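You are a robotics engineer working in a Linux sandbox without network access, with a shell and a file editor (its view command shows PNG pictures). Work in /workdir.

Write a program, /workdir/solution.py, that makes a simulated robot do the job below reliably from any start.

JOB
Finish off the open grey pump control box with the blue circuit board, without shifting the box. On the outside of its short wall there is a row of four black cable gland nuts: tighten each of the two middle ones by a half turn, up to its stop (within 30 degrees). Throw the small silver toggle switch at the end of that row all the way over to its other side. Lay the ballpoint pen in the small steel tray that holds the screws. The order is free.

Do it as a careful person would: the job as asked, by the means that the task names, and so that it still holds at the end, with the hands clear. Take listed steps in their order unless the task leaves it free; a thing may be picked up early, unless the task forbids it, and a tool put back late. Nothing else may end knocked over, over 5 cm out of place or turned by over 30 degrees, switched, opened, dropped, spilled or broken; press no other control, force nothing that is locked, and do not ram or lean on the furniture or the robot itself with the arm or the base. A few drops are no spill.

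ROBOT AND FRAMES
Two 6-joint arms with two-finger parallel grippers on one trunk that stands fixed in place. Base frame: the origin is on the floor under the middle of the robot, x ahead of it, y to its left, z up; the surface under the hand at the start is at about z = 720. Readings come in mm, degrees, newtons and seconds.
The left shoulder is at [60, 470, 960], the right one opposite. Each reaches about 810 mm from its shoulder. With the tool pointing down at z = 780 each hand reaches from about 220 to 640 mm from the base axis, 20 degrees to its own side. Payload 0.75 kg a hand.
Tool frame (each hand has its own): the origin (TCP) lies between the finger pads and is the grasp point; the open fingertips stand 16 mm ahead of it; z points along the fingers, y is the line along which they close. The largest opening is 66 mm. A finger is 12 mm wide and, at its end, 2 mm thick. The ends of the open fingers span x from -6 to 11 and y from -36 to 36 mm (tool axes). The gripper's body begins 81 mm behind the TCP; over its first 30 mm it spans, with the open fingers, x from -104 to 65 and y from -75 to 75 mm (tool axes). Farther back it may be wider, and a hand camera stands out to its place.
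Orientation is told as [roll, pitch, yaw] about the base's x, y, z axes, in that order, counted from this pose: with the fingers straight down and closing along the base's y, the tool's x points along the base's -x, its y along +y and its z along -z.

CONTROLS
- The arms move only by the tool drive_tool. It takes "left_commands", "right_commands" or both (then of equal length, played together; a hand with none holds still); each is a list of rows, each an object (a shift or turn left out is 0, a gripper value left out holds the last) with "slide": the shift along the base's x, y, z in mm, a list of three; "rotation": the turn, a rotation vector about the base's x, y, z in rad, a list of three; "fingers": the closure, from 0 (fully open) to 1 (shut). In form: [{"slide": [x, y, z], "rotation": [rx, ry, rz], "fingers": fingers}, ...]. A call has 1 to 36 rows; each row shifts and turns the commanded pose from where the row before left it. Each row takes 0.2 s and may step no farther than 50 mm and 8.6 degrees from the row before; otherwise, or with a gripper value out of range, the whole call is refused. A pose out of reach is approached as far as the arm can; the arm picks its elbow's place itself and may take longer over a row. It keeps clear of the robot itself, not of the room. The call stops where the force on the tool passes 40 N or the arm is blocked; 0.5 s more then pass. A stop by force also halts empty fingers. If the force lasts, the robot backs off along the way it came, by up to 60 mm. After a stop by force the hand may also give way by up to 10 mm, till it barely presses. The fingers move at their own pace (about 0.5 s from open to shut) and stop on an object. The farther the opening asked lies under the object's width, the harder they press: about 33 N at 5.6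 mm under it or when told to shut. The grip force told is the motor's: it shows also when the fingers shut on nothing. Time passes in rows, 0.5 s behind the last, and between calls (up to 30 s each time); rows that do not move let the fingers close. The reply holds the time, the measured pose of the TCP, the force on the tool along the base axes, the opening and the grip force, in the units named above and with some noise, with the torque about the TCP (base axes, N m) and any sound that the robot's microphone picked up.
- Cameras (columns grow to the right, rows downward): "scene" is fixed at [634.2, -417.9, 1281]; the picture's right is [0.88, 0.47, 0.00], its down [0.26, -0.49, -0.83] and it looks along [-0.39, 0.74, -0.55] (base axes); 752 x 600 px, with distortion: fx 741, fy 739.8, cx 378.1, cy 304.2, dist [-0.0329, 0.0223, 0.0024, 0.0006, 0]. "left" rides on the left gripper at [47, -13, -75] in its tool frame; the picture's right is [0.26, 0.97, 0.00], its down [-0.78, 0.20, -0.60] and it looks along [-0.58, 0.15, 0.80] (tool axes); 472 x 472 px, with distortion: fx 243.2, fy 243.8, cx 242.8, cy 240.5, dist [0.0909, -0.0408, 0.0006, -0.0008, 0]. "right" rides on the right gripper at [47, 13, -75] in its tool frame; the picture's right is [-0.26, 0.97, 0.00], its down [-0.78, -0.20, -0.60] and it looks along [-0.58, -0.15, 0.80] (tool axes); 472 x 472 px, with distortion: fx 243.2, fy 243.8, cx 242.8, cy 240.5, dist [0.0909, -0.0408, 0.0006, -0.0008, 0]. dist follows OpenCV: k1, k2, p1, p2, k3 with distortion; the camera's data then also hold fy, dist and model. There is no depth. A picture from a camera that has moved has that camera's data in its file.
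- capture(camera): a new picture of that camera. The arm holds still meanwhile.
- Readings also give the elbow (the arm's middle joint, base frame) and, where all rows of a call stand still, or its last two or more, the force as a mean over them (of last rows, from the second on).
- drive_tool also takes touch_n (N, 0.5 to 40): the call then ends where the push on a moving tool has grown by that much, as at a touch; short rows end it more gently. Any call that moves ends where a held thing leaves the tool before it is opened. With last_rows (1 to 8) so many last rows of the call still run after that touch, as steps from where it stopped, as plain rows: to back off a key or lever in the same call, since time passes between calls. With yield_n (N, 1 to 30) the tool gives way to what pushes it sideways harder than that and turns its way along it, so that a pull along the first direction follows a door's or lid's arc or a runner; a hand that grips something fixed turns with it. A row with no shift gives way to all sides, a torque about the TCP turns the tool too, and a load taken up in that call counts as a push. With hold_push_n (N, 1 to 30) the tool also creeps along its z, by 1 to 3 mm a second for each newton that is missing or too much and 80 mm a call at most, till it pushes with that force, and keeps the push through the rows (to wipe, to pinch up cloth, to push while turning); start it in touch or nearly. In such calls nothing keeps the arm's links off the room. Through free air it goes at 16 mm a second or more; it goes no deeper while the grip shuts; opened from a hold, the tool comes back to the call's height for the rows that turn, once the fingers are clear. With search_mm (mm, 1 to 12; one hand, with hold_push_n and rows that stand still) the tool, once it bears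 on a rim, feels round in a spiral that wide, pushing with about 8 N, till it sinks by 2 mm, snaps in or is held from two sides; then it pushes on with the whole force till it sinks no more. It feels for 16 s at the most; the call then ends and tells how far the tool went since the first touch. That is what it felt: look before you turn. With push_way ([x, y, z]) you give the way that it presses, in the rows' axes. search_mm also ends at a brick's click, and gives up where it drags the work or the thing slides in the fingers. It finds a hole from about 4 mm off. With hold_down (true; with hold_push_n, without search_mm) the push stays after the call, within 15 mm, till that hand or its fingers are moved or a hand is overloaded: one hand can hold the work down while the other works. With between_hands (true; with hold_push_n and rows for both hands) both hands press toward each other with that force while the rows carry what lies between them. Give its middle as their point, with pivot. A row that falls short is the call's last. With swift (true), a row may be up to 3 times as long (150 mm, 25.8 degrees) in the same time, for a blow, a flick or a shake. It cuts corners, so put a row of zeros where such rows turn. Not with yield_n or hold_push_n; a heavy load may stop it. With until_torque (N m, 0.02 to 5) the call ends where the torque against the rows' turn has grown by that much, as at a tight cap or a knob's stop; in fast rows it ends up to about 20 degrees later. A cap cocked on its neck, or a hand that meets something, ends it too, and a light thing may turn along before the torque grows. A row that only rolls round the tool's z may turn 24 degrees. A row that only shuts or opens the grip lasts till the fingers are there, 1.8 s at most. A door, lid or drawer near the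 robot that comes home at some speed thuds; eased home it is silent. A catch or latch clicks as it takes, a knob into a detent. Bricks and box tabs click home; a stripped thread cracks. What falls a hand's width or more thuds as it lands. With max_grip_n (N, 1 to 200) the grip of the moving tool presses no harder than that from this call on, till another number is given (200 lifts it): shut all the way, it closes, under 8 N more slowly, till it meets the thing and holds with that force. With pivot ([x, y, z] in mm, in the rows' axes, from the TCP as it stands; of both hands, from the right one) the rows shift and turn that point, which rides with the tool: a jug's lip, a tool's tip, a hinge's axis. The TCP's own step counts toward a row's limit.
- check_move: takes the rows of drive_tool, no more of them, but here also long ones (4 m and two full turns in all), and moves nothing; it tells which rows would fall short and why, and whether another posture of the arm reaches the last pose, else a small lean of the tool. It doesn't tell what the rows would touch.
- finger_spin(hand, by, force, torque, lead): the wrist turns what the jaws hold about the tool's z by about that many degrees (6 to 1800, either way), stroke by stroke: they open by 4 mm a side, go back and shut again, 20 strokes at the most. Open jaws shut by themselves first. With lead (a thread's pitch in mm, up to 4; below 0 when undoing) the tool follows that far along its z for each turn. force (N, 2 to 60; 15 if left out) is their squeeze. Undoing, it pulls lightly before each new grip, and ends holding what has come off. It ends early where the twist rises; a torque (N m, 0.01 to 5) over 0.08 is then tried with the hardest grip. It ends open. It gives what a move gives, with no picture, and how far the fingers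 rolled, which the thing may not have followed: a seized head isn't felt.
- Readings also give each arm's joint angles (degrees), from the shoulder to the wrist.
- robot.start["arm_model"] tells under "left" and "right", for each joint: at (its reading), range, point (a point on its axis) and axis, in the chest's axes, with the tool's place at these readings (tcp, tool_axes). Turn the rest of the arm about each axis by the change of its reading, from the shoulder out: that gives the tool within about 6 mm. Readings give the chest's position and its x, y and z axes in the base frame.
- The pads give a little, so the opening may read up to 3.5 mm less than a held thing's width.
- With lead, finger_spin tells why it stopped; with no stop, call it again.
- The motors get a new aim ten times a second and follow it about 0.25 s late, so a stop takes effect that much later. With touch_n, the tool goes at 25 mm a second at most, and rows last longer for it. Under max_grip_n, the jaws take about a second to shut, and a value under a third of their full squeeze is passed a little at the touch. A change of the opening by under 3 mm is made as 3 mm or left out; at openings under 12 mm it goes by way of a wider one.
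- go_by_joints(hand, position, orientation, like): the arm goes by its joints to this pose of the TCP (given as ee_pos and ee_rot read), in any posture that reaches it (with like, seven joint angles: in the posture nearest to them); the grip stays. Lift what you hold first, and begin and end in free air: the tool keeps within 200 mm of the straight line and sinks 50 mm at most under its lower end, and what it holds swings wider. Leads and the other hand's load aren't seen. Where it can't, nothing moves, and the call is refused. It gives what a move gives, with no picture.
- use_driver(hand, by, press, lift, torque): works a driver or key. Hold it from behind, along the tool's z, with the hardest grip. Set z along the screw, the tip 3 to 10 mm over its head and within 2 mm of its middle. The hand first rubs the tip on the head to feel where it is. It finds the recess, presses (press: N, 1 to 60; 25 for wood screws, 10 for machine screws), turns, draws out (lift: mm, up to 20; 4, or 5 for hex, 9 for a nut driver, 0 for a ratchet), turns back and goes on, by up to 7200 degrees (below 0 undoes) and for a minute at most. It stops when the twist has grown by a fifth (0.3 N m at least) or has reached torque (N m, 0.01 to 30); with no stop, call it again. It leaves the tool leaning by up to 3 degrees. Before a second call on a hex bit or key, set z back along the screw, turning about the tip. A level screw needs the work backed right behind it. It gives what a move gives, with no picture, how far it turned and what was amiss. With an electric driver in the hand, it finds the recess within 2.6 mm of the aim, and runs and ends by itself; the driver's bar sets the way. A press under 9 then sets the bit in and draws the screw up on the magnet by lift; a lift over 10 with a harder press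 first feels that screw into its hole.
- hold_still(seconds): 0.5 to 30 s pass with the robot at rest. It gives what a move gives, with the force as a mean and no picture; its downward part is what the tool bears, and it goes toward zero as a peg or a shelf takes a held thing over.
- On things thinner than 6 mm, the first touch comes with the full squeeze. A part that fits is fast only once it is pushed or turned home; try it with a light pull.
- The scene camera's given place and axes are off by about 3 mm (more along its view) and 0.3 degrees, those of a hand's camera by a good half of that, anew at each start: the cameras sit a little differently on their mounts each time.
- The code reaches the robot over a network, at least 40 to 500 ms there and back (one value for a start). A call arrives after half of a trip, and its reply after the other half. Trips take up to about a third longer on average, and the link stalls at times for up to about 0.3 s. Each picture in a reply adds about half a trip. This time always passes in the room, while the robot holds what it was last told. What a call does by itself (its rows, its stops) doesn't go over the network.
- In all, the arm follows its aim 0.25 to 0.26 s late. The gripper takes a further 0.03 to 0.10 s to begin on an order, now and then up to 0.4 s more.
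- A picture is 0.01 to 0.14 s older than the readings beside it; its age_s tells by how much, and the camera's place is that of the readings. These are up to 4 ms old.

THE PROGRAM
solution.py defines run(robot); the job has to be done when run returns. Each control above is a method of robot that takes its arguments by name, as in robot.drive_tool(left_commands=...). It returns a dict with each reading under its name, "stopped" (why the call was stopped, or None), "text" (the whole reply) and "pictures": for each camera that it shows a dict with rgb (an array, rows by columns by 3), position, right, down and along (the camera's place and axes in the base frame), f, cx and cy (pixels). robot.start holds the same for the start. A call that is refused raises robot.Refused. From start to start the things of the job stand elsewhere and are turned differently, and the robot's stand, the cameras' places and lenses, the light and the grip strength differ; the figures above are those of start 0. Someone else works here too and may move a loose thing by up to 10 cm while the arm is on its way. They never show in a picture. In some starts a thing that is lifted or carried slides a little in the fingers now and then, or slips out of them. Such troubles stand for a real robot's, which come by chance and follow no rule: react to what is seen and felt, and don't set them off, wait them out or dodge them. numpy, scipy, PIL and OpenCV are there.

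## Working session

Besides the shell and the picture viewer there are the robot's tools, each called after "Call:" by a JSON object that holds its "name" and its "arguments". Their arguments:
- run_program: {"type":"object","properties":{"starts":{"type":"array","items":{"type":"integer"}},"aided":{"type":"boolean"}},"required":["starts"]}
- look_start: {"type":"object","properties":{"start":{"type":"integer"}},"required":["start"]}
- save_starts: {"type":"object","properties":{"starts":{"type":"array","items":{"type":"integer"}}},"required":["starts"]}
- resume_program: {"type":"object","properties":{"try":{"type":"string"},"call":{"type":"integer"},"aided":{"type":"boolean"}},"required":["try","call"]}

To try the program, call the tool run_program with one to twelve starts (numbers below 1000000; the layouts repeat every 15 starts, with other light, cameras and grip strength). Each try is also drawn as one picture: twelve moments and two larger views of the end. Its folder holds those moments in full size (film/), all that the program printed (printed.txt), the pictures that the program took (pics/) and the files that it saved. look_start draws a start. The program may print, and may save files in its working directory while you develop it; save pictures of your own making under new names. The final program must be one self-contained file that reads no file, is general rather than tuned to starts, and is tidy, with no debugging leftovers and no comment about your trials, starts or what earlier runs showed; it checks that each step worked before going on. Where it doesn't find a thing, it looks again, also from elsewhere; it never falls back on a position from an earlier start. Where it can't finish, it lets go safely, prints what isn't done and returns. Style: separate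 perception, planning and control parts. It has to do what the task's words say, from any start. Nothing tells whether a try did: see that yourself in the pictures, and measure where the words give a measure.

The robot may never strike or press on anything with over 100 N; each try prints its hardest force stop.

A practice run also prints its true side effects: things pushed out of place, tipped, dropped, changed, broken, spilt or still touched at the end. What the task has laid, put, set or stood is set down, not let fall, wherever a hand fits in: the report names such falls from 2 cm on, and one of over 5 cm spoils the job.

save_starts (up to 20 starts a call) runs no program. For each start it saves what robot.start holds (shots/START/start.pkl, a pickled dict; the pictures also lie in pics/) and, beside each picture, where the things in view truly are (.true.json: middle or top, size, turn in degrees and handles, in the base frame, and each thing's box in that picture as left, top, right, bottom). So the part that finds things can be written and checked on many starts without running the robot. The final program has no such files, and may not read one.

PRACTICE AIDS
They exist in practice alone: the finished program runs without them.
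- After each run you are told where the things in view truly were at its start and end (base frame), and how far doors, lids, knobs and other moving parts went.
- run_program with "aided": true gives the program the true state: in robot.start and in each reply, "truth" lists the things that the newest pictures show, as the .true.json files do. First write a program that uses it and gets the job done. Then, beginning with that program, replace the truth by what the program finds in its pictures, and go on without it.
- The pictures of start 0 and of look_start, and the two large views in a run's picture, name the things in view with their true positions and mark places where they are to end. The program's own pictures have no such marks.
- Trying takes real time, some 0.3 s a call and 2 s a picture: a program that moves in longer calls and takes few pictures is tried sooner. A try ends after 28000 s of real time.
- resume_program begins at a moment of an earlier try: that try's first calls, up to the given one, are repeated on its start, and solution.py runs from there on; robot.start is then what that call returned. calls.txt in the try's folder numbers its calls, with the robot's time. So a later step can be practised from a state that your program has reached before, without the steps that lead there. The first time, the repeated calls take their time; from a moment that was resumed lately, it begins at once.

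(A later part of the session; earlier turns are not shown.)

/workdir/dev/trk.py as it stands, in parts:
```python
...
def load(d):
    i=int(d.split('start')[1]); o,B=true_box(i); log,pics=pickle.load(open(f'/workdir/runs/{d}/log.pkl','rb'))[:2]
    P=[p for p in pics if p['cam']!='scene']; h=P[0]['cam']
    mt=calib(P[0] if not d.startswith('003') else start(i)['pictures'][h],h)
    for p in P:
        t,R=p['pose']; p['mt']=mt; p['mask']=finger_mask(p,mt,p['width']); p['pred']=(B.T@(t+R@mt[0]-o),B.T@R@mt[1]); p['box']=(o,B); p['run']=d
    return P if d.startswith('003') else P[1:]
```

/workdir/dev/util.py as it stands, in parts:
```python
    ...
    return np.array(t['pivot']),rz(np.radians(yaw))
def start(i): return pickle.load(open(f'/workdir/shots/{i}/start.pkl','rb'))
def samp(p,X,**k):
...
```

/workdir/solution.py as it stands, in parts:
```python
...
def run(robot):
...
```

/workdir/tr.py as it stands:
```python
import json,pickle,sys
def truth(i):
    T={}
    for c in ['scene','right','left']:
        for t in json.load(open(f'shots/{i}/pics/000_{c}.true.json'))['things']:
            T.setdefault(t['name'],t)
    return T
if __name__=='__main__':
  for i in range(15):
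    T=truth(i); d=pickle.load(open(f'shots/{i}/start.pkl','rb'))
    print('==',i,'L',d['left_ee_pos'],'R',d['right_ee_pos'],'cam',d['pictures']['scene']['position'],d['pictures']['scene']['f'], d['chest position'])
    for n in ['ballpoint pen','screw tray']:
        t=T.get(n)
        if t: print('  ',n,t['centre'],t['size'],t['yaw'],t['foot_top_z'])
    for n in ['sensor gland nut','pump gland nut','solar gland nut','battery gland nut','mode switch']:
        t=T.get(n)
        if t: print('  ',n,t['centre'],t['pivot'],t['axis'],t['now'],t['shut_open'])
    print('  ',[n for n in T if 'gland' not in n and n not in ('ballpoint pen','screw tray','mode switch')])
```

```bash
mkdir -p /workdir/src; cd /workdir; cat > src/a_geometry.py <<'E'
"""Finish the pump control box: tighten two gland nuts, throw the toggle, put the pen away.

Parts of this file:
  geometry    poses, arm kinematics and the shapes of the hand and of the things
  perception  outlines fitted to pictures, and a filter that merges them
  planning    choice of hand, views and grips by reach and clearance
  control     moves that allow for joint friction, and moves guided by the hand camera
  job         the three steps, each with its checks

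Lengths are in mm.  Angles are in degrees.  A pose is a 4 x 4 matrix.
"""
import itertools
from collections import namedtuple

import cv2
import numpy as np
from scipy.ndimage import gaussian_filter1d, map_coordinates
from scipy.spatial.transform import Rotation


class StepFailed(Exception):
    """A step of the job cannot be finished."""


# ======================================================================================
# Geometry
# ======================================================================================

X_AXIS, Y_AXIS, Z_AXIS = np.eye(3)
HANDS = ("left", "right")
BENCH_Z = 720.0


def unit(v):
    v = np.asarray(v, float)
    return v / (np.linalg.norm(v, axis=-1, keepdims=True) + 1e-12)


def wrap(angle, period=360.0):
    return (angle + period / 2) % period - period / 2


def shift(vector):
    pose = np.eye(4)
    pose[:3, 3] = vector
    return pose


def turn(rotation_vector):
    pose = np.eye(4)
    pose[:3, :3] = cv2.Rodrigues(np.radians(rotation_vector, dtype=float))[0]
    return pose


def inverse(pose):
    result = np.eye(4)
    result[:3, :3] = pose[:3, :3].T
    result[:3, 3] = -pose[:3, 3] @ pose[:3, :3]
    return result


def apply(pose, points):
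    return np.asarray(points, float) @ pose[:3, :3].T + pose[:3, 3]


def nudged(pose, step, centre):
    """The pose turned by step[3:] about centre, then shifted by step[:3]."""
    return shift(centre + step[:3]) @ turn(step[3:]) @ shift(-centre) @ pose


def step_between(pose, other, centre):
    """The step with which nudged() takes pose to other."""
    motion = other @ inverse(pose)
    return np.r_[apply(motion, centre) - centre,
                 Rotation.from_matrix(motion[:3, :3]).as_rotvec(degrees=True)]


class Kinematics:
    """A six-joint arm with a spherical wrist; its sizes come from the robot's arm model."""

    def __init__(self, start, hand):
        model = start["arm_model"][hand]
        chest = np.array(start["chest position"])
        at, points = np.delete(model["at"], 2), np.delete(model["point"], 2, 0) + chest
        self.limits = np.delete(model["range"], 2, 0)
        self.sense = np.sign(model["axis"][0][2])
        self.shoulder = points[1]
        self.upper = np.linalg.norm(points[2] - points[1])
        self.fore = np.linalg.norm(points[4] - points[2])
        self.hand = np.linalg.norm(model["tcp"] + chest - points[4])
        self.crank = np.degrees(np.arccos((points[2] - points[1])[2] / self.upper)) - at[1]

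    def tool(self, q):
        return (shift(self.shoulder) @ turn(Z_AXIS * self.sense * q[0])
                @ turn(Y_AXIS * (q[1] + self.crank)) @ shift(Z_AXIS * self.upper)
                @ turn(Y_AXIS * (q[2] - self.crank)) @ shift(Z_AXIS * self.fore)
                @ turn(Z_AXIS * self.sense * q[3]) @ turn(Y_AXIS * q[4])
                @ turn(Z_AXIS * self.sense * q[5]) @ shift(Z_AXIS * self.hand))

    def joints(self, tool):
        """Joint angles for a tool pose, elbow up; None beyond the arm's length."""
        wrist = tool[:3, 3] - tool[:3, 2] * self.hand - self.shoulder
        cosine = (wrist @ wrist - self.upper ** 2 - self.fore ** 2) / (2 * self.upper * self.fore)
        if abs(cosine) >= 1:
            return None
        bend, heading = np.arccos(cosine), np.arctan2(wrist[1], wrist[0])
        lean = (np.arctan2(np.hypot(*wrist[:2]), wrist[2])
                - np.arctan2(self.fore * np.sin(bend), self.upper + self.fore * cosine))
        forearm = turn(Z_AXIS * np.degrees(heading)) @ turn(Y_AXIS * np.degrees(lean + bend))
        m = forearm[:3, :3].T @ tool[:3, :3]
        q = np.degrees([self.sense * heading, lean, bend,
                        self.sense * np.arctan2(m[1, 2], m[0, 2]),
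                        np.arccos(np.clip(m[2, 2], -1, 1)),
                        self.sense * np.arctan2(m[2, 1], -m[2, 0])])
        return q + [0, -self.crank, self.crank, 0, 0, 0]

    def jacobian(self, q, point=np.zeros(3)):
        """Shift of a point of the tool, and turn of the tool, per degree of each joint."""
        tool = self.tool(q)
        return np.column_stack([step_between(tool, self.tool(q + 0.01 * e), apply(tool, point))
                                for e in np.eye(6)]) / 0.01

    def freedom(self, q):
        """Degrees left to the nearest joint limit, straight elbow or straight wrist."""
        if q is None:
            return -np.inf
        return min(np.min(q - self.limits[:, 0]), np.min(self.limits[:, 1] - q),
                   q[2] - self.crank - 16, q[4] - 8)


# The hand, in the tool frame.  A finger is a wedge that widens from its tip backwards.
FULL_OPENING = 66.0
TIPS = np.array([3.4, 0.0, 16.15])


def finger_section(side, opening, back):
    """The four corners of a finger's cross-section, so far back from its tip."""
    return np.array([[x, side * (opening / 2 + y), TIPS[2] - back]
                     for x in (-1.46 - 0.356 * back, 8.23 + 0.206 * back)
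                     for y in (0.097 * back, 2.83 + 0.413 * back)])


# The box.  Origin: on the gland wall, on the axis of the largest gland; x into the box, z up.
Gland = namedtuple("Gland", "name y flange_radius flats hex_end length nose_radius")
GLANDS = (Gland("first gland nut", -30.9, 11.1, 17.2, 17.4, 23.7, 6.5),
          Gland("large middle gland nut", 0.0, 19.15, 31.0, 22.4, 32.1, 10.6),
          Gland("small middle gland nut", 35.8, 15.0, 24.0, 19.5, 27.0, 8.7),
          Gland("last gland nut", 60.6, 10.8, 16.6, 17.0, 22.4, 5.7))
FLANGE_THICKNESS, HEX_START = 4.3, 8.4
GLAND_HEIGHT = 47.0
RIM_Z, RIM_X, RIM_Y, RIM_WIDTH = 31.4, (-1.85, 278.2), (-64.5, 114.5), 5.35
TOGGLE_PIVOT = np.array([-10.5, 78.7, 11.0])
TOGGLE_LENGTH, TOGGLE_THROW = 26.0, 25.0

E
cat > src/b_edges.py <<'E'

# ======================================================================================
# Perception: outlines in pictures
# ======================================================================================

# Points on the edges of a model, the edges' directions there, and for each point whether the
# picture is known to grow brighter towards the edge's left.
Outline = namedtuple("Outline", "points tangents signed")
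Match = namedtuple("Match", "camera information support strain")


def joined(outlines):
    return Outline(*(np.concatenate(part) for part in zip(*outlines)))


def subset(outline, keep):
    return Outline(*(part[keep] for part in outline))


def straight_edge(start, end, count, signed=True):
    return Outline(np.linspace(start, end, count),
                   np.tile(unit(np.subtract(end, start)), (count, 1)), np.full(count, signed))


class Picture:
    """A picture with its lens; one from a hand also keeps the arm's joints and opening."""

    def __init__(self, name, data, joints=None, opening=None):
        self.name, self.joints, self.opening = name, joints, opening
        self.rgb = np.asarray(data["rgb"], np.float32)
        self.grey = self.rgb.mean(2)
        self.size = np.array(self.grey.shape[::-1])
        self.focal = np.array([data["f"], data.get("fy", data["f"])])
        self.middle = np.array([data["cx"], data["cy"]])
        self.distortion = np.array(data.get("dist", np.zeros(5)), float)
        self.told_pose = shift(data["position"])
        self.told_pose[:3, :3] = Rotation.from_matrix(
            np.column_stack([data["right"], data["down"], data["along"]])).as_matrix()
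        self.covered = np.zeros(self.grey.shape, np.uint8)

    def project(self, camera, points):
        local = apply(inverse(camera), points)
        depth = np.maximum(local[..., 2], 1.0)
        x, y = local[..., 0] / depth, local[..., 1] / depth
        k1, k2, p1, p2, k3 = self.distortion
        r2 = np.minimum(x * x + y * y, 2.0)
        gain = 1 + r2 * (k1 + r2 * (k2 + r2 * k3)) + 2 * np.clip(p1 * y + p2 * x, -0.01, 0.01)
        return np.stack([x * gain + p2 * r2, y * gain + p1 * r2], -1) * self.focal + self.middle

    def ray(self, camera, pixel):
        flat = ((pixel - self.middle) / self.focal).reshape(1, 1, 2)
        flat = cv2.undistortPoints(flat, np.eye(3), self.distortion).ravel()
        return unit(camera[:3, :3] @ np.r_[flat, 1.0])

    def shows(self, pixels):
        inside = np.all((pixels > 3) & (pixels < self.size - 4), axis=-1)
        at = np.clip(pixels, 0, self.size - 1).round().astype(int)
        return inside & (self.covered[at[..., 1], at[..., 0]] == 0)

    def cover(self, camera, corners):
        """Leave out what a convex body hides."""
        hull = cv2.convexHull(self.project(camera, corners).round().astype(np.int32))
        cv2.fillConvexPoly(self.covered, hull, 1)
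        cv2.polylines(self.covered, [hull], True, 1, 7)

    def cover_fingers(self, mount):
        self.covered[:] = 0
        for side in (-1, 1):
            sections = [finger_section(side, self.opening, back) for back in (0, 25, 55, 62, 76)]
            self.cover(mount, np.vstack(sections[:3]))
            self.cover(mount, np.vstack(sections[2:] + [sections[3] + [6, 0, 0],
                                                        sections[4] + [8, 0, 0]]))

    def brightness(self, pixels):
        return map_coordinates(self.grey, [pixels[..., 1], pixels[..., 0]], order=1, mode="nearest")

    def edge_frames(self, camera, outline):
        """Where the outline's points lie in the picture, and the edges' normals there."""
        pixels = self.project(camera, outline.points)
        along = unit(self.project(camera, outline.points + 0.1 * outline.tangents) - pixels)
        return pixels, np.c_[along[:, 1], -along[:, 0]]

    def find_edges(self, camera, outline, reach):
        """The nearest clear edge across each point of the outline: place, normal and weight."""
        pixels, normals = self.edge_frames(camera, outline)
        steps = np.arange(-reach - 1, reach + 1.01, 0.25)
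        across = pixels[:, None] + normals[:, None] * steps[:, None]
        along = np.c_[-normals[:, 1], normals[:, 0]][:, None]
        profile = np.mean([self.brightness(across + k * along) for k in (-1, 0, 1)], axis=0)
        slope = 4 * gaussian_filter1d(profile, 3, axis=1, order=1, mode="nearest")
        slope = np.where(outline.signed[:, None], slope, np.abs(slope))
        peak = (slope >= np.roll(slope, 1, 1)) & (slope >= np.roll(slope, -1, 1))
        peak[:, :3] = peak[:, -3:] = False
        contrast = peak * slope / (gaussian_filter1d(profile, 4, axis=1) + 10)
        best = np.argmax(np.minimum(contrast, 0.12) * np.exp(-0.5 * (steps / reach) ** 2), axis=1)
        weight = np.clip((contrast[np.arange(len(best)), best] - 0.02) / 0.05, 0, 1)
        found = pixels + normals * steps[best, None]
        return found, normals, weight * self.shows(pixels) * self.shows(found)


def fit_outline(picture, model, centre, expected, spread, guess, reaches):
    """Move the camera, in the model's frame, until the model's outline lies on edges.

    expected and spread are the camera's pose and its covariance (of a step about centre) as
    known without this picture; guess is the pose to begin with.
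    """
    stiffness = np.linalg.inv(spread)
    step = step_between(expected, guess, centre)
    for reach in reaches:
        outline = model(picture, nudged(expected, step, centre))
        found, normals, weight = picture.find_edges(nudged(expected, step, centre), outline, reach)

        def misses(trial):
            pixels = picture.project(nudged(expected, trial, centre), outline.points)
            return np.sum((pixels - found) * normals, axis=1)

        for _ in range(3):
            miss = misses(step)
            slopes = np.column_stack([misses(step + 0.01 * e) - miss for e in np.eye(6)]) / 0.01
            trust = 0.4 * weight / (1 + (miss / max(0.6, reach / 3)) ** 2)
            information = slopes.T @ (slopes * trust[:, None])
            step = step - np.linalg.solve(information + stiffness,
                                          slopes.T @ (trust * miss) + stiffness @ step)
    camera = nudged(expected, step, centre)
    shown = picture.shows(picture.project(camera, outline.points)).sum()
    support = np.sum(weight * np.exp(-0.5 * misses(step) ** 2)) / max(shown, 0.4 * len(weight))
    return Match(camera, information, support, step @ stiffness @ step)


def likely_cameras(picture, model, centre, expected, spread, count):
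    """Coarse search over the camera's aim, roll and distance: the best few poses."""
    sight = centre - expected[:3, 3]
    distance, way = np.linalg.norm(sight), unit(sight)
    scale = picture.focal[0] / distance
    span = int(np.clip(1.6 * scale * np.sqrt(np.linalg.eigvalsh(spread[:3, :3])[-1]), 5, 50))
    rolls = int(min(3 * np.sqrt(way @ spread[3:, 3:] @ way) / 2, 7))
    depths = int(min(3 * np.sqrt(way @ spread[:3, :3] @ way) / distance / 0.035, 7))

    down, right = np.gradient(cv2.GaussianBlur(np.log(picture.grey + 10), (0, 0), 2))
    usable = (1 - cv2.dilate(picture.covered, np.ones((5, 5)))) / (np.hypot(right, down) + 0.03)
    right, down = (np.pad(g * usable, 4 * span) for g in (right, down))
    outline = model(picture, expected)
    outline = subset(outline, np.flatnonzero(outline.signed)[::max(1, outline.signed.sum() // 110)])

    ranked = []
    for roll, depth in itertools.product(range(-rolls, rolls + 1), range(-depths, depths + 1)):
        camera = nudged(expected, np.r_[0.035 * depth * sight, 2 * roll * way], centre)
        pixels, normals = picture.edge_frames(camera, outline)
        votes = np.zeros((2 * span + 1, 2 * span + 1), np.float32)
        for (u, v), (nu, nv) in zip(pixels.round().astype(int) + 2 * span, normals):
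            if 0 <= u < picture.size[0] + 4 * span and 0 <= v < picture.size[1] + 4 * span:
                window = np.s_[v:v + 4 * span + 1:2, u:u + 4 * span + 1:2]
                votes += right[window] * nu + down[window] * nv
        _, score, _, place = cv2.minMaxLoc(votes)
        ranked.append((score, camera, 2 * (np.array(place) - span)))
    ranked.sort(key=lambda entry: -entry[0])
    cameras = []
    for _, camera, offset in ranked[:count]:
        seen = picture.ray(camera, picture.project(camera, centre) + offset)
        cameras.append(nudged(camera, np.r_[0, 0, 0, np.degrees(np.cross(seen, way))], camera[:3, 3]))
    return cameras

E
cat > src/c_models.py <<'E'

# ======================================================================================
# Perception: the fingers and the box
# ======================================================================================

GLAND_ROW = np.array([-12.0, 20.0, 0.0])


def finger_outline(picture, _camera):
    edges = []
    for side in (-1, 1):
        def corner(back, index):
            return finger_section(side, picture.opening, back)[index]

        for start, end, count in ((corner(0, 0) + 2 * X_AXIS, corner(0, 2) - 2 * X_AXIS, 12),
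                                  (corner(50, 0), corner(3, 0), 28),
                                  (corner(2, 3), corner(24, 3), 24)):
            edges.append(straight_edge(*(start, end)[::side], count))
    return joined(edges)


def ring(gland, out, radius, angles):
    """Points round a gland's axis, so far out from the wall; angles run clockwise from the top."""
    angles = np.radians(angles)
    return np.c_[np.full(len(angles), -out), gland.y - radius * np.sin(angles), radius * np.cos(angles)]


def gland_bodies(gland, flat_angle):
    """Flange, nut and dome as convex sets of corners; a nut of unknown angle is taken as round."""
    sixths, circle = np.arange(0, 360, 60), np.arange(0, 360, 10)
    radius = gland.flats / 2
    nut = (radius * 1.04, circle) if flat_angle is None else (radius * 1.155, sixths + flat_angle + 30)
    bends = np.radians(np.linspace(0, 90, 6))
    return [np.vstack([ring(gland, out, gland.flange_radius, sixths) for out in (0, FLANGE_THICKNESS)]),
            np.vstack([ring(gland, out, *nut) for out in (HEX_START, gland.hex_end)]),
            np.vstack([ring(gland, gland.hex_end + (gland.length - gland.hex_end) * np.sin(bend),
                            gland.nose_radius + (radius - 0.4 - gland.nose_radius) * np.cos(bend),
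                            circle) for bend in bends])]


def silhouettes(picture, camera, groups):
    """For groups of convex bodies, the part of each body's silhouette that stands free."""
    bodies = [(number, body) for number, group in enumerate(groups) for body in group]
    hulls = []
    for _, body in bodies:
        pixels = picture.project(camera, body)
        order = cv2.convexHull(pixels.astype(np.float32), returnPoints=False).ravel()
        sides = np.roll(pixels[order], -1, 0) - pixels[order]
        hulls.append((body[order], pixels[order], sides, unit(np.c_[sides[:, 1], -sides[:, 0]])))
    outlines = []
    for own, (corners, pixels, sides, _) in enumerate(hulls):
        lengths = np.linalg.norm(sides, axis=1)
        marks = np.r_[0, np.cumsum(lengths)]
        stops = np.arange(1, marks[-1], max(2.5, marks[-1] / 200))
        k = np.searchsorted(marks, stops) - 1
        part = ((stops - marks[k]) / lengths[k])[:, None]
        places, free = pixels[k] + sides[k] * part, np.ones(len(k), bool)
        for other, (_, rim, _, normals) in enumerate(hulls):
            if other != own:
                gap = 0 if bodies[other][0] == bodies[own][0] else 2.5
                free &= np.max(places @ normals.T - np.sum(rim * normals, axis=1), axis=1) > gap
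        runs = (np.roll(corners, -1, 0) - corners)[k]
        outlines.append(subset(Outline(corners[k] + runs * part, unit(runs), np.ones(len(k), bool)), free))
    return outlines


def wall_outline(eye):
    """The edges of the box's shell that the glands do not hide from the eye."""
    top = RIM_X[0] + (RIM_WIDTH if eye[2] > RIM_Z else 0)
    edges = [straight_edge([3.8, 95, -29.7], [3.8, -45, -29.7], 36),
             straight_edge([top, -40, RIM_Z], [top, 90, RIM_Z], 36)]
    if eye[2] > RIM_Z + 10:
        edges.append(straight_edge([RIM_X[1], -45, RIM_Z], [RIM_X[1], 95, RIM_Z], 20, False))
        edges += [straight_edge([20, y, RIM_Z], [255, y, RIM_Z], 15, False) for y in RIM_Y]
    outline = joined(edges)
    free = np.ones(len(outline.points), bool)
    for gland in GLANDS:
        for out in np.linspace(2, gland.length - 2, 5):
            part = (-out - eye[0]) / (outline.points[:, 0] - eye[0])
            passing = eye + (outline.points - eye) * part[:, None]
            free &= np.hypot(passing[:, 1] - gland.y, passing[:, 2]) > gland.flange_radius + 1
    return subset(outline, free)


def box_model(flat_angles):
    """The outline of the box, given the angles of those nuts that are known."""
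    groups = [gland_bodies(gland, flat_angles.get(gland)) for gland in GLANDS]

    def outline(picture, camera):
        return joined(silhouettes(picture, camera, groups) + [wall_outline(camera[:3, 3])])
    return outline

E
cat > src/e_estimate.py <<'E'

# ======================================================================================
# Perception: one estimate of the arms' errors and the things' places
# ======================================================================================

class Estimate:
    """A Kalman filter over the arms' reading errors, the scene camera and the things.

    Per arm it keeps six joint offsets and a small free error of the tool; per thing x, y, z
    and yaw.  Each fitted outline ties a camera to a thing.
    """

    ARM_SPREAD = [1.0, 1.5, 2.0, 3.0, 3.0, 3.0, 1.5, 1.5, 1.5, 0.4, 0.4, 0.4]

    def __init__(self, kinematics):
        self.kinematics = kinematics
        self.slots = {"left": np.arange(0, 12), "right": np.arange(12, 24), "scene": np.arange(24, 30),
                      "box": np.arange(30, 34), "tray": np.arange(34, 38), "pen": np.arange(38, 42)}
        self.state = np.zeros(42)
        self.covariance = np.diag(np.square(self.ARM_SPREAD * 2 + [4, 4, 4, 0.4, 0.4, 0.4] + [1] * 12))
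        self.mounts = {}
        self.last_joints = {}

    def place(self, thing, values, spread):
        """Start afresh with a thing's place."""
        slots = self.slots[thing]
        self.state[slots] = values
        self.covariance[slots, :] = self.covariance[:, slots] = 0
        self.covariance[slots, slots] = np.square(spread)

    def loosen(self, name, spread):
        self.covariance[self.slots[name], self.slots[name]] += np.square(spread)

    def note_posture(self, hand, joints):
        """An arm's errors drift as its posture changes."""
        travel = np.linalg.norm(joints - self.last_joints.get(hand, joints))
        self.last_joints[hand] = joints
        drift = np.sqrt(0.02 + travel / 60)
        self.loosen(hand, np.r_[drift * np.array([0.1, 0.1, 0.15, 0.6, 0.5, 0.5]),
                                np.full(3, 0.4 + 0.6 * drift), np.full(3, 0.1)])

    def pose(self, thing, state=None):
        values = (self.state if state is None else state)[self.slots[thing]]
        return shift(values[:3]) @ turn(Z_AXIS * values[3])

    def tool(self, hand, joints, state=None):
        """Where the tool truly is when the joints read so."""
        errors = (self.state if state is None else state)[self.slots[hand]]
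        tool = self.kinematics[hand].tool(joints + errors[:6])
        return nudged(tool, errors[6:], tool[:3, 3])

    def joints(self, hand, tool):
        """What the joints must read for the tool truly to be there; None if out of reach."""
        errors = self.state[self.slots[hand]]
        joints = self.kinematics[hand].joints(nudged(tool, -errors[6:], tool[:3, 3]))
        return None if joints is None else joints - errors[:6]

    def camera(self, picture, thing=None, state=None):
        """The pose of a picture's camera, in the base frame or in that of a thing."""
        state = self.state if state is None else state
        if picture.name == "scene":
            camera = nudged(picture.told_pose, state[self.slots["scene"]], picture.told_pose[:3, 3])
        else:
            camera = self.tool(picture.name, picture.joints, state) @ self.mounts[picture.name]
        return camera if thing is None else inverse(self.pose(thing, state)) @ camera

    def _slopes(self, picture, thing, centre, state):
        camera = self.camera(picture, thing, state)
        slopes = np.zeros((6, len(state)))
        for slot in np.r_[self.slots[picture.name], self.slots[thing]]:
            trial = state.copy()
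            trial[slot] += 0.01
            slopes[:, slot] = step_between(camera, self.camera(picture, thing, trial), centre) / 0.01
        return camera, slopes

    def expect(self, picture, thing, centre):
        """The camera's pose in the thing's frame, with its covariance."""
        camera, slopes = self._slopes(picture, thing, centre, self.state)
        return camera, slopes @ self.covariance @ slopes.T

    def absorb(self, picture, thing, centre, match):
        """Take over a match that was fitted against expect()."""
        state = self.state
        for _ in range(4):
            camera, slopes = self._slopes(picture, thing, centre, state)
            spread = slopes @ self.covariance @ slopes.T
            gain = self.covariance @ slopes.T @ np.linalg.inv(spread)
            state = self.state + gain @ (step_between(camera, match.camera, centre)
                                         + slopes @ (state - self.state))
        remaining = np.linalg.inv(np.linalg.inv(spread) + match.information)
        self.covariance = self.covariance - gain @ (spread - remaining) @ gain.T
        self.covariance = (self.covariance + self.covariance.T) / 2
        self.state = state


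def best_match(picture, model, centre, expected, spread):
    """Fit from the expected pose and from the likeliest others; keep the best supported."""
    guesses = [expected] + likely_cameras(picture, model, centre, expected, spread, 5)
    matches = [fit_outline(picture, model, centre, expected, spread, guess, (5, 3, 2, 2))
               for guess in guesses]
    return max(matches, key=lambda match: match.support - 0.002 * match.strain)


def find_mount(picture, told_tool):
    """How the hand camera sits on the tool, from the outline of the open fingers."""
    told = inverse(told_tool) @ picture.told_pose
    spread = np.diag(np.square([2.5, 2.5, 2.5, 0.3, 0.3, 0.3]))
    return best_match(picture, finger_outline, TIPS, told, spread)

E
cat > build.sh <<'E'
#!/bin/bash
# usage: build.sh [replacement for the job's run()]
cd /workdir; cat src/*.py > lib.py; cat lib.py $1 > solution.py
E
chmod +x build.sh; ./build.sh
cat > dev/u2.py <<'E'
import sys,pickle,glob,os; sys.path.insert(0,'/workdir')
from lib import *
from tr import truth
np.set_printoptions(suppress=True,precision=2,linewidth=200)
def true_box(i):
    t=truth(i%15)['pump gland nut']; yaw=np.degrees(np.arctan2(t['axis'][1],t['axis'][0]))
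    return np.r_[t['pivot'],round((yaw+12)/45)*45-12]
def start(i): return pickle.load(open(f'/workdir/shots/{i}/start.pkl','rb'))
def grid(ims,n):
    ims=list(ims)
    while len(ims)%n: ims.append(ims[0]*0)
    return np.vstack([np.hstack(ims[k:k+n]) for k in range(0,len(ims),n)])
def draw(p,cam,ol,centre,z=2,half=(130,100),text=''):
    E,N,w=p.find_edges(cam,ol,2); U=p.project(cam,ol.points); c=p.project(cam,centre).astype(int)-half; c=np.clip(c,0,p.size-2*np.array(half))
    im=(255*(p.rgb[:,:,::-1]/255.)**.7).astype(np.uint8); im[p.covered>0,0]//=2
    im=cv2.resize(im[c[1]:c[1]+2*half[1],c[0]:c[0]+2*half[0]],None,fx=z,fy=z,interpolation=cv2.INTER_CUBIC)
    for u,e,ww in zip(U,E,w): cv2.circle(im,tuple(((u-c+.5)*z-.5).round().astype(int).tolist()),1 if z>1.2 else 0,(0,255,0) if ww>.3 and np.linalg.norm(u-e)<1 else (0,0,255),-1)
    cv2.putText(im,text,(4,16),0,.5,(0,255,255),1)
    return im
E
cat > t11.py <<'E'
from dev.u2 import *
import time
ims=[]
for d in ['004_start3','004_start24','003_start14']:
    i=int(d.split('start')[1]); s=start(i%15); K={h:Kinematics(s,h) for h in HANDS}; E=Estimate(K)
    log,pics=pickle.load(open(f'runs/{d}/log.pkl','rb')); P=[Picture(p['cam'],p,np.degrees(p['q']),p['width']) for p in pics if p['cam']!='scene']; h=P[0].name
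    m=find_mount(P[0],K[h].tool(P[0].joints)); E.mounts[h]=m.camera; print(d,m.camera[:3,3],m.support,[K[h].upper,K[h].fore,K[h].hand,K[h].crank])
    E.place('box',true_box(i)+[4,-4,0,1],[6,6,.5,2]); M=box_model({})
    for k,p in enumerate(P[0 if d[2]=='3' else 1:]):
        t=time.time(); p.cover_fingers(m.camera); E.note_posture(h,p.joints); cam,S=E.expect(p,'box',GLAND_ROW); mm=best_match(p,M,GLAND_ROW,cam,S); E.absorb(p,'box',GLAND_ROW,mm)
        if d!='004_start24' or 1: print(k,step_between(cam,mm.camera,GLAND_ROW).round(1),round(mm.support,2),round(mm.strain,1),*((E.state[E.slots[h]][:6].round(1),(E.state[E.slots['box']]-true_box(i)).round(1)) if k%4==0 else ()))
        if (d,k) in [('004_start3',3),('004_start3',13),('003_start14',14),('003_start14',16)]: ims.append(draw(p,mm.camera,M(p,mm.camera),GLAND_ROW,1,(230,150)))
cv2.imwrite('v/a.png',grid(ims,2))
E
time python3 t11.py
```

```text
004_start3 [ 47.05 -11.85 -74.92] 0.7941094255733072 [np.float64(305.8942464316712), np.float64(299.9927332453238), np.float64(199.71702481260812), np.float64(11.22893243814628)]
0 [18.4 14.2  2.2  3.  -1.1  1.7] 0.73 3.7 [-0.7  1.1 -1.3 -1.3  2.3 -1.1] [-1.9 -1.   0.   0.1]
1 [ 3.4 -1.5  4.4 -0.2 -0.7 -0.3] 0.7 2.0
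2 [ 0.6 -1.  -0.1 -0.   0.   0. ] 0.67 1.0
3 [-2.8 -0.2 -0.8 -0.   0.2  0.1] 0.67 2.4
4 [-0.2 -0.7 -0.6 -0.3  0.3  0. ] 0.68 0.3 [-0.4  0.5 -0.6 -1.3  2.9 -0.5] [-5.   2.5  0.   0.5]
5 [ 0.1  0.3  0.4  0.3  0.1 -0.1] 0.72 0.4
6 [ 0.2 -0.  -0.8 -0.3  0.3  0.3] 0.62 0.4
7 [-0.5 -0.6  0.6 -0.1  0.2 -0.1] 0.63 0.3
8 [-0.   0.7  0.8  0.1 -0.   0.1] 0.71 0.4 [-0.4  0.4 -0.7 -0.9  3.4 -0.7] [-5.2  2.6  0.   0.5]
9 [ 0.4 -0.4  0.2  0.1 -0.2  0.2] 0.7 0.5
10 [-1.2 -0.7 -2.2  0.2 -0.  -0.4] 0.73 2.4
11 [0.  0.8 0.6 0.1 0.1 0. ] 0.64 0.8
12 [ 0.5 -0.1 -0.2 -0.1  0.1 -0.1] 0.72 0.7 [-0.3  0.3 -0.3 -1.1  3.1 -0.6] [-5.8  3.2  0.1  0.6]
13 [-0.5  0.7 -0.4  0.2  0.   0.1] 0.73 0.5
14 [-0.  -0.7  1.1 -0.3  0.   0.3] 0.65 0.5
15 [ 0.5 -0.   0.1  0.2  0.3 -0. ] 0.63 1.6
16 [ 0.6  1.3 -0.5  0.2  0.2  0.4] 0.61 2.3 [-0.3  0.3 -0.3 -0.7  3.5 -0.6] [-5.8  3.2  0.1  0.6]
17 [-2.2 -1.2 -1.2  0.1  0.4 -0.3] 0.67 1.5
004_start24 [ 50.92  12.6  -76.9 ] 0.7088793442315049 [np.float64(305.8762167936565), np.float64(300.04376347459714), np.float64(199.7159482865603), np.float64(11.214131048623814)]
0 [10.1  6.6 12.6 -0.5 -4.   1.6] 0.69 2.8 [ 0.4  0.6 -0.  -4.4 -0.1  1. ] [ 5.5 -4.5  0.   0.9]
1 [-0.2 -1.1  1.   0.4  0.1  0.1] 0.57 2.4
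2 [ 0.6  0.7  0.4  0.1 -0.1  0.2] 0.47 0.7
3 [ 0.7 -1.1  1.2  0.1 -0.1 -0.6] 0.46 1.3
4 [-0.1 -0.5  0.6  0.1  0.1 -0.1] 0.57 0.5 [ 0.5  0.4 -0.1 -3.9  0.6  1.6] [ 4.2 -5.3  0.   0.3]
5 [ 1.7  2.7  0.1  0.2 -0.3  1.1] 0.7 2.9
6 [-2.3  1.6  1.1  0.2  0.4  0.3] 0.73 1.7
7 [ 0.6 -0.7 -0.1  0.  -0.4 -0.3] 0.66 1.8
8 [ 0.6 -0.2 -0.7  0.  -0.1  0.2] 0.68 0.9 [ 0.5  0.6 -0.4 -3.8  0.4  1. ] [ 4.  -5.3  0.  -0. ]
9 [ 0.4 -0.3  0.1  0.1  0.   0. ] 0.71 0.3
10 [ 0.7 -1.1 -0.2 -0.  -0.1 -0.1] 0.72 1.1
11 [-1.4  1.4  0.8  0.3  0.5 -0.1] 0.73 2.3
12 [ 0.   0.1  0.6 -0.2  0.3  0.4] 0.71 2.4 [ 0.5  0.5 -0.6 -2.9  0.4  0.4] [ 3.6 -5.5 -0.  -0.2]
13 [-0.3 -1.  -0.4  0.1  0.4 -0.4] 0.66 2.6
14 [-0.1  1.7  0.9  0.2 -0.   0.3] 0.77 0.8
003_start14 [ 48.07 -11.41 -75.22] 0.9501222680164028 [np.float64(305.813963055973), np.float64(299.9988166643329), np.float64(199.71171723261511), np.float64(11.227757380205663)]
0 [11.  -5.6  7.8  0.5 -1.5  0.2] 0.61 1.0 [ 0.   0.4 -0.7 -1.6 -0.4 -0. ] [ 2.9 -1.9  0.  -0.1]
1 [-2.9 -2.5 -0.1  0.2  0.6  0.1] 0.66 1.1
2 [ 0.3 -0.7 -0.1  0.2  0.   0.2] 0.72 1.1
3 [ 0.  -0.3 -0.1  0.1  0.   0.1] 0.7 0.4
4 [-0.4 -0.8 -0.1 -0.   0.  -0.2] 0.67 0.1 [ 0.6  0.  -0.2 -2.   0.5  1.5] [-0.2  2.4  0.   0.6]
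5 [ 0.1  0.4 -0.4  0.1  0.   0. ] 0.63 0.3
6 [ 0.3 -0.4  0.3 -0.  -0.  -0.1] 0.67 0.3
7 [ 0.1 -0.8  0.9 -0.1 -0.2 -0.1] 0.65 0.3
8 [ 0.2  0.3 -0.6  0.1  0.  -0.1] 0.64 0.6 [ 0.6  0.1 -0.3 -2.3  0.6  1.5] [-0.1  2.5  0.   0.7]
9 [ 0.2 -0.  -0.  -0.   0.  -0.1] 0.61 0.2
10 [-0.6  0.8  0.2  0.2 -0.1  0. ] 0.59 0.8
11 [-0.  -1.1 -0.4 -0.3  0.2  0.1] 0.64 0.7
12 [ 0.3  0.2  0.3  0.1 -0.1 -0. ] 0.65 0.1 [ 0.5 -0.1 -0.  -2.2  0.5  1.4] [-0.5  2.9  0.   0.5]
13 [ 0.1  0.1  0.1  0.  -0.1 -0. ] 0.64 0.1
14 [-0.2 -0.1  0.1  0.   0.   0. ] 0.62 0.1
15 [-0.2 -0.2  0.3 -0.  -0.  -0. ] 0.58 0.2
16 [ 0.   0.2  0.1  0.  -0.   0. ] 0.6 0.1 [ 0.5 -0.1 -0.  -2.2  0.5  1.4] [-0.5  2.9  0.   0.5]
real	0m6.557s
user	0m6.415s
sys	0m0.248s
```

```bash
cd /workdir; cat > src/h_control.py <<'E'

# ======================================================================================
# Control
# ======================================================================================

class Arm:
    """Moves one arm along paths of joint readings, leading each joint by its friction."""

    MAX_ROWS = 36

    def __init__(self, rig, hand):
        self.rig, self.hand = rig, hand
        self.kinematics = rig.kinematics[hand]
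        self.aim = shift(7 * Z_AXIS) @ self.told_tool()
        self.sag = np.array([0.0, -1.3, -0.2, 0.0, 0.1, 0.0])
        self.friction = np.array([0.2, 1.3, 0.45, 0.35, 0.25, 0.2])
        self.heading = np.zeros(6)

    def reading(self, name):
        return np.array(self.rig.readings[f"{self.hand}_{name}"], float)

    def opening(self):
        return float(self.reading("gripper_width"))

    def told_tool(self):
        pose = shift(self.reading("ee_pos"))
        pose[:3, :3] = Rotation.from_euler("xyz", self.reading("ee_rot"), degrees=True).as_matrix()
        return pose @ turn(180 * Y_AXIS)

    def joints(self):
        """The joint readings, sharpened by the finer reading of the tool's position."""
        joints = np.delete(self.reading("joint angles"), 2)
        slopes = self.kinematics.jacobian(joints)[:3]
        miss = self.reading("ee_pos") - self.kinematics.tool(joints)[:3, 3]
        return joints + slopes.T @ np.linalg.solve(slopes @ slopes.T + 20 * np.eye(3), miss)

    def tool(self):
        return self.rig.estimate.tool(self.hand, self.joints())

    def _drive(self, aims, opening, **options):
        """Send poses as rows; the reason for a stop, or None."""
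        rows = []
        for aim in aims:
            step = step_between(self.aim, aim, self.aim[:3, 3])
            parts = int(max(np.linalg.norm(step[:3]) / 45, np.linalg.norm(step[3:]) / 8)) + 1
            row = {"slide": (step[:3] / parts).tolist(), "rotation": np.radians(step[3:] / parts).tolist()}
            if opening is not None:
                row["fingers"] = float(np.clip(1 - opening / FULL_OPENING, 0, 1))
            rows += [row] * parts
            self.aim = aim
        for first in range(0, len(rows), self.MAX_ROWS):
            commands = {f"{self.hand}_commands": rows[first:first + self.MAX_ROWS]}
            self.rig.readings = self.rig.robot.drive_tool(**commands, **options)
            if self.rig.readings["stopped"]:
                self.aim = self.told_tool()
                self.heading[:] = 0
                return self.rig.readings["stopped"]
        return None

    def follow(self, path, opening=None, free=True, **options):
        """Pass through the joint readings, one a row.  Free moves teach sag and friction."""
        start = previous = self.joints()
        aims = []
        for joints in path:
            change = joints - previous
            self.heading = np.where(np.abs(change) > 0.03, np.sign(change), self.heading)
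            lead = self.sag + self.friction * self.heading
            aims.append(self.kinematics.tool(joints + lead))
            previous = joints
        stop = self._drive(aims + aims[-1:], opening, **options)
        if free and not stop:
            reached = self.joints()
            moved = (reached - start) * self.heading > 0.05
            short = np.clip(previous - reached, -1, 1) * (moved | ((previous - reached) * self.heading > 0))
            self.sag += 0.5 * short
            self.friction = np.maximum(self.friction + 0.2 * short * self.heading, 0.05)
        return stop

    def move(self, tool, opening=None, pace=20.0, **options):
        """Take the fingertips along a straight line to a true pose, by pace mm a row."""
        start = self.tool()
        tips = apply(start, TIPS)
        step = step_between(start, tool, tips)
        rows = int(max(np.linalg.norm(step[:3]), 4 * np.linalg.norm(step[3:])) / pace) + 1
        return self.trace([nudged(start, step * (k + 1) / rows, tips) for k in range(rows)], opening, **options)

    def trace(self, tools, opening=None, **options):
        path = [self.rig.estimate.joints(self.hand, tool) for tool in tools]
        if any(joints is None for joints in path):
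            raise StepFailed(f"the {self.hand} arm does not reach")
        return self.follow(path, opening, **options)

    def swing(self, joints, opening=None):
        """Go to a posture with all joints moving evenly."""
        start = self.joints()
        travel = np.linalg.norm((self.kinematics.tool(joints) - self.kinematics.tool(start))[:3, 3])
        rows = int(max(travel / 20, np.abs(joints - start).max() / 5)) + 2
        ease = (1 - np.cos(np.linspace(0, np.pi, rows + 1)[1:])) / 2
        return self.follow(start + ease[:, None] * (joints - start), opening)

    def settle(self, tool, tolerance=0.7, tries=6):
        """Correct small misses until the fingertips are at a true pose; the miss that is left."""
        for attempt in range(tries + 1):
            miss = step_between(self.tool(), tool, apply(tool, TIPS))
            if attempt == tries or (np.linalg.norm(miss[:3]) < tolerance and np.linalg.norm(miss[3:]) < 1.5):
                return np.linalg.norm(miss[:3])
            self.trace([tool])

    def grip(self, opening, force=None):
        options = {} if force is None else {"max_grip_n": force}
        self._drive([self.aim] * 2, opening, **options)
        return self.opening()


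class Rig:
    """The robot with its newest readings, its two arms and the shared estimate."""

    def __init__(self, robot):
        self.robot, self.readings = robot, robot.start
        self.kinematics = {hand: Kinematics(robot.start, hand) for hand in HANDS}
        self.estimate = Estimate(self.kinematics)
        self.arms = {hand: Arm(self, hand) for hand in HANDS}

    def capture(self, name):
        data = self.robot.capture(camera=name)["pictures"][name]
        if name == "scene":
            return Picture(name, data)
        arm = self.arms[name]
        picture = Picture(name, data, arm.joints(), arm.opening())
        self.estimate.note_posture(name, picture.joints)
        if name in self.estimate.mounts:
            picture.cover_fingers(self.estimate.mounts[name])
        return picture

E
cat > dev/x1.py <<'E'
import pickle
np.set_printoptions(suppress=True,precision=1,linewidth=200)
def nut_tool(g,theta,out,phi,side,beta=0):
    return shift([-out,g.y,0])@turn(X_AXIS*theta)@turn(Z_AXIS*beta)@turn(Y_AXIS*(90+phi))@turn(Z_AXIS*90*side)@shift(-TIPS)
def run(robot):
    T={t['name']:t for t in robot.start['truth']}
    t=T['pump gland nut']; yaw=np.degrees(np.arctan2(t['axis'][1],t['axis'][0]))
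    rig=Rig(robot); E=rig.estimate; E.place('box',np.r_[t['pivot'],yaw],[3,3,.5,1])
    h='left' if t['pivot'][1]>-20 else 'right'; A=rig.arms[h]; LOG=[]; OUT=open('out.txt','w')
    def pr(*a): print(*a,file=OUT,flush=True)
    p=rig.capture(h); E.mounts[h]=find_mount(p,A.told_tool()).camera; M=box_model({})
    def look(tag=''):
        p=rig.capture(h); cam,S=E.expect(p,'box',GLAND_ROW); m=best_match(p,M,GLAND_ROW,cam,S); E.absorb(p,'box',GLAND_ROW,m)
        pr(' look',len(LOG),step_between(cam,m.camera,GLAND_ROW),round(m.support,2)); d=dict(p.__dict__); d['rgb']=p.rgb.astype(np.uint8); del d['grey']; LOG.append((d,m.camera,tag))
    def st(tag,tool):
        B=inverse(E.pose('box')); pr(tag,'miss',step_between(tool,B@A.tool(),apply(tool,TIPS)),'w',A.opening(),A.reading('grasp_force'),'F',B[:3,:3]@A.reading('ft_force'),'T',round((B[:3,:3]@A.reading('wrist_torque'))[0],2),rig.readings['stopped'] or '',[v for k,v in rig.readings.items() if 'sound' in k or 'heard' in k] or '')
    B=lambda:E.pose('box')
    for d in (140,70):
        v=shift(GLAND_ROW)@turn(Y_AXIS*135)@shift([0,0,-d]); A.swing(E.joints(h,B()@v)); st('view',v); look()
    side=1 if h=='left' else -1
    for g,out,op,ths in ((GLANDS[2],17.5,42,[(9,30),(-30,30),(-30,30),(-30,30),(-30,0)]),(GLANDS[1],20,50,[(-40,20)]*4)):
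        pre=nut_tool(g,ths[0][0],out+30,28,side); A.swing(E.joints(h,B()@shift([-10,0,20])@pre),op); look()
        A.move(B()@pre,pace=8); st('pre',pre); A.settle(B()@pre); st('pre',pre); look()
        for a,b in ths:
            tl=nut_tool(g,a,out,28,side); A.move(B()@tl,pace=5); st('in',tl); look(); A.settle(B()@tl); st('in',tl)
            A.grip(0,15); st('grip',tl)
            if a==ths[0][0]: look('grip')
            n=max(1,round((b-a)/15))
            for k in range(n):
                ts=[nut_tool(g,a+(b-a)*(k+f)/n,out,28,side) for f in (.25,.5,.75,1)]
                A.trace([B()@x for x in ts],free=False); st('  turn',ts[-1])
            A.grip(op); st('open',ts[-1]); look()
            nx=-30 if g is GLANDS[2] else -40
            ts=[nut_tool(g,x,out+3,28,side) for x in np.linspace(b,nx,14)]; A.trace([B()@x for x in ts]); st('back',ts[-1])
        A.move(B()@shift([-35,0,0])@ts[-1],pace=8)
        pr(A.sag.round(2).tolist(),A.friction.round(2).tolist())
    A.swing(E.joints(h,B()@v)); look()
    pickle.dump(LOG,open('log.pkl','wb'))
E
./build.sh dev/x1.py
cat > t12.py <<'E'
from dev.u2 import *
exec(open('dev/x1.py').read())
K=Kinematics(start(3),'left'); b=true_box(3); B=shift(b[:3])@turn(Z_AXIS*b[3])
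for s in (1,-1):
  for th in (-30,30): print(s,th,K.joints(B@nut_tool(GLANDS[2],th,17,28,s)), apply(nut_tool(GLANDS[2],th,17,28,s),[[47,0,-75],[-104,0,-90],[25,75,-81],[25,-75,-81]]).tolist().__repr__()[:0], apply(nut_tool(GLANDS[2],th,17,28,s),[47,0,-75]))
E
python3 t12.py
```

```text
1 -30 [  42.7   49.8   97.3 -154.2   35.   108.2]  [-97.5  95.   15.3]
1 30 [ 53.   57.3  79.4 -97.2  49.6   8.8]  [-97.5  52.2  58.9]
-1 -30 [  42.    50.    97.9 -155.8   35.6  -70.6]  [-97.5  19.4  58.9]
-1 30 [  52.4   56.3   80.9  -98.    49.4 -170.5]  [-97.5 -23.4  15.3]
```

Call:
{"name": "run_program", "arguments": {"starts": [3], "aided": true}}

```text
start 3: the program ran to its end; ended at 256 s after 158 calls; force stops 0; side effects: none; picture: runs/005_start3/film.png
truly, at the start (base frame, mm): ballpoint pen middle [269.0, -158.0, 724.0], turned -24.0 degrees; screw tray middle [264.0, 174.0, 728.0], turned -150.0 degrees; pump gland nut middle [542.0, 57.0, 767.0], turned to 0.0 degrees (shut 0.0, open 180.0); solar gland nut middle [552.0, 92.0, 767.0], turned to 0.0 degrees (shut 0.0, open 180.0); mode switch middle [556.0, 135.0, 784.0], turned to -25.0 degrees (shut -25.0, open 25.0); minus array plug middle [501.0, -30.0, 729.0], turned 171.0 degrees; sensor gland nut middle [539.0, 26.0, 767.0], turned to 0.0 degrees (shut 0.0, open 180.0); black array lead middle [467.0, 332.0, 723.0]; plus array plug middle [468.0, -271.0, 729.0], turned 0.0 degrees; W fork lug middle [498.0, 405.0, 724.0], turned -33.0 degrees; knurled cover screw middle [277.0, 143.0, 728.0], turned -102.0 degrees; battery gland nut middle [559.0, 116.0, 767.0], turned to 0.0 degrees (shut 0.0, open 180.0); TANK terminal screw middle [608.0, 9.0, 766.0], turned to 0.0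 degrees (shut 0.0, open 360.0); V fork lug middle [530.0, 405.0, 724.0], turned -27.0 degrees; COM2 terminal screw middle [610.0, 18.0, 766.0], turned to 0.0 degrees (shut 0.0, open 360.0); knurled cover screw middle [255.0, 183.0, 728.0], turned -102.0 degrees
truly, at the end (base frame, mm): ballpoint pen middle [269.0, -158.0, 724.0], turned -24.0 degrees; screw tray middle [264.0, 174.0, 728.0], turned -150.0 degrees; pump gland nut middle [543.0, 48.0, 767.0], turned to 163.0 degrees (shut 0.0, open 180.0); solar gland nut middle [552.0, 83.0, 767.0], turned to 179.1 degrees (shut 0.0, open 180.0); mode switch middle [554.0, 127.0, 784.0], turned to -25.0 degrees (shut -25.0, open 25.0); battery gland nut middle [558.0, 107.0, 767.0], turned to 0.0 degrees (shut 0.0, open 180.0); sensor gland nut middle [541.0, 17.0, 767.0], turned to 0.0 degrees (shut 0.0, open 180.0); V terminal screw middle [619.0, 55.0, 766.0], turned to 0.0 degrees (shut 0.0, open 360.0); U terminal screw middle [621.0, 65.0, 766.0], turned to 0.0 degrees (shut 0.0, open 360.0); W terminal screw middle [618.0, 46.0, 766.0], turned to 0.0 degrees (shut 0.0, open 360.0); P- terminal screw middle [625.0, 80.0, 766.0], turned to 0.0 degrees (shut 0.0, open 360.0); WELL terminal screw middle [616.0, 30.0, 766.0], turned to 0.0 degrees (shut 0.0, open 360.0); P+ terminal screw middle [627.0, 89.0, 766.0], turned to 0.0 degrees (shut 0.0, open 360.0); COM1 terminal screw middle [614.0, 21.0, 766.0], turned to 0.0 degrees (shut 0.0, open 360.0); B- terminal screw middle [628.0, 99.0, 766.0], turned to 0.0 degrees (shut 0.0, open 360.0); COM2 terminal screw middle [613.0, 12.0, 766.0], turned to 0.0 degrees (shut 0.0, open 360.0)
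truly, parts that move: pump gland nut turns from 0 (shut) to 180 (open) degrees: 0 at the start, 0 to 180 on the way, 163 at the end; solar gland nut turns from 0 (shut) to 180 (open) degrees: 0 at the start, 0 to 180 on the way, 179.1 at the end; mode switch turns from -25 (shut) to 25 (open) degrees: -25 at the start, -25 to -25 on the way, -25 at the end; sensor gland nut turns from 0 (shut) to 180 (open) degrees: 0 at the start, 0 to 0 on the way, 0 at the end; battery gland nut turns from 0 (shut) to 180 (open) degrees: 0 at the start, 0 to 0 on the way, 0 at the end; TANK terminal screw turns from 0 (shut) to 360 (open) degrees: 0 at the start, 0 to 0 on the way, 0 at the end; COM2 terminal screw turns from 0 (shut) to 360 (open) degrees: 0 at the start, 0 to 0 on the way, 0 at the end; U terminal screw turns from 0 (shut) to 360 (open) degrees: 0 at the start, 0 to 0 on the way, 0 at the end
```

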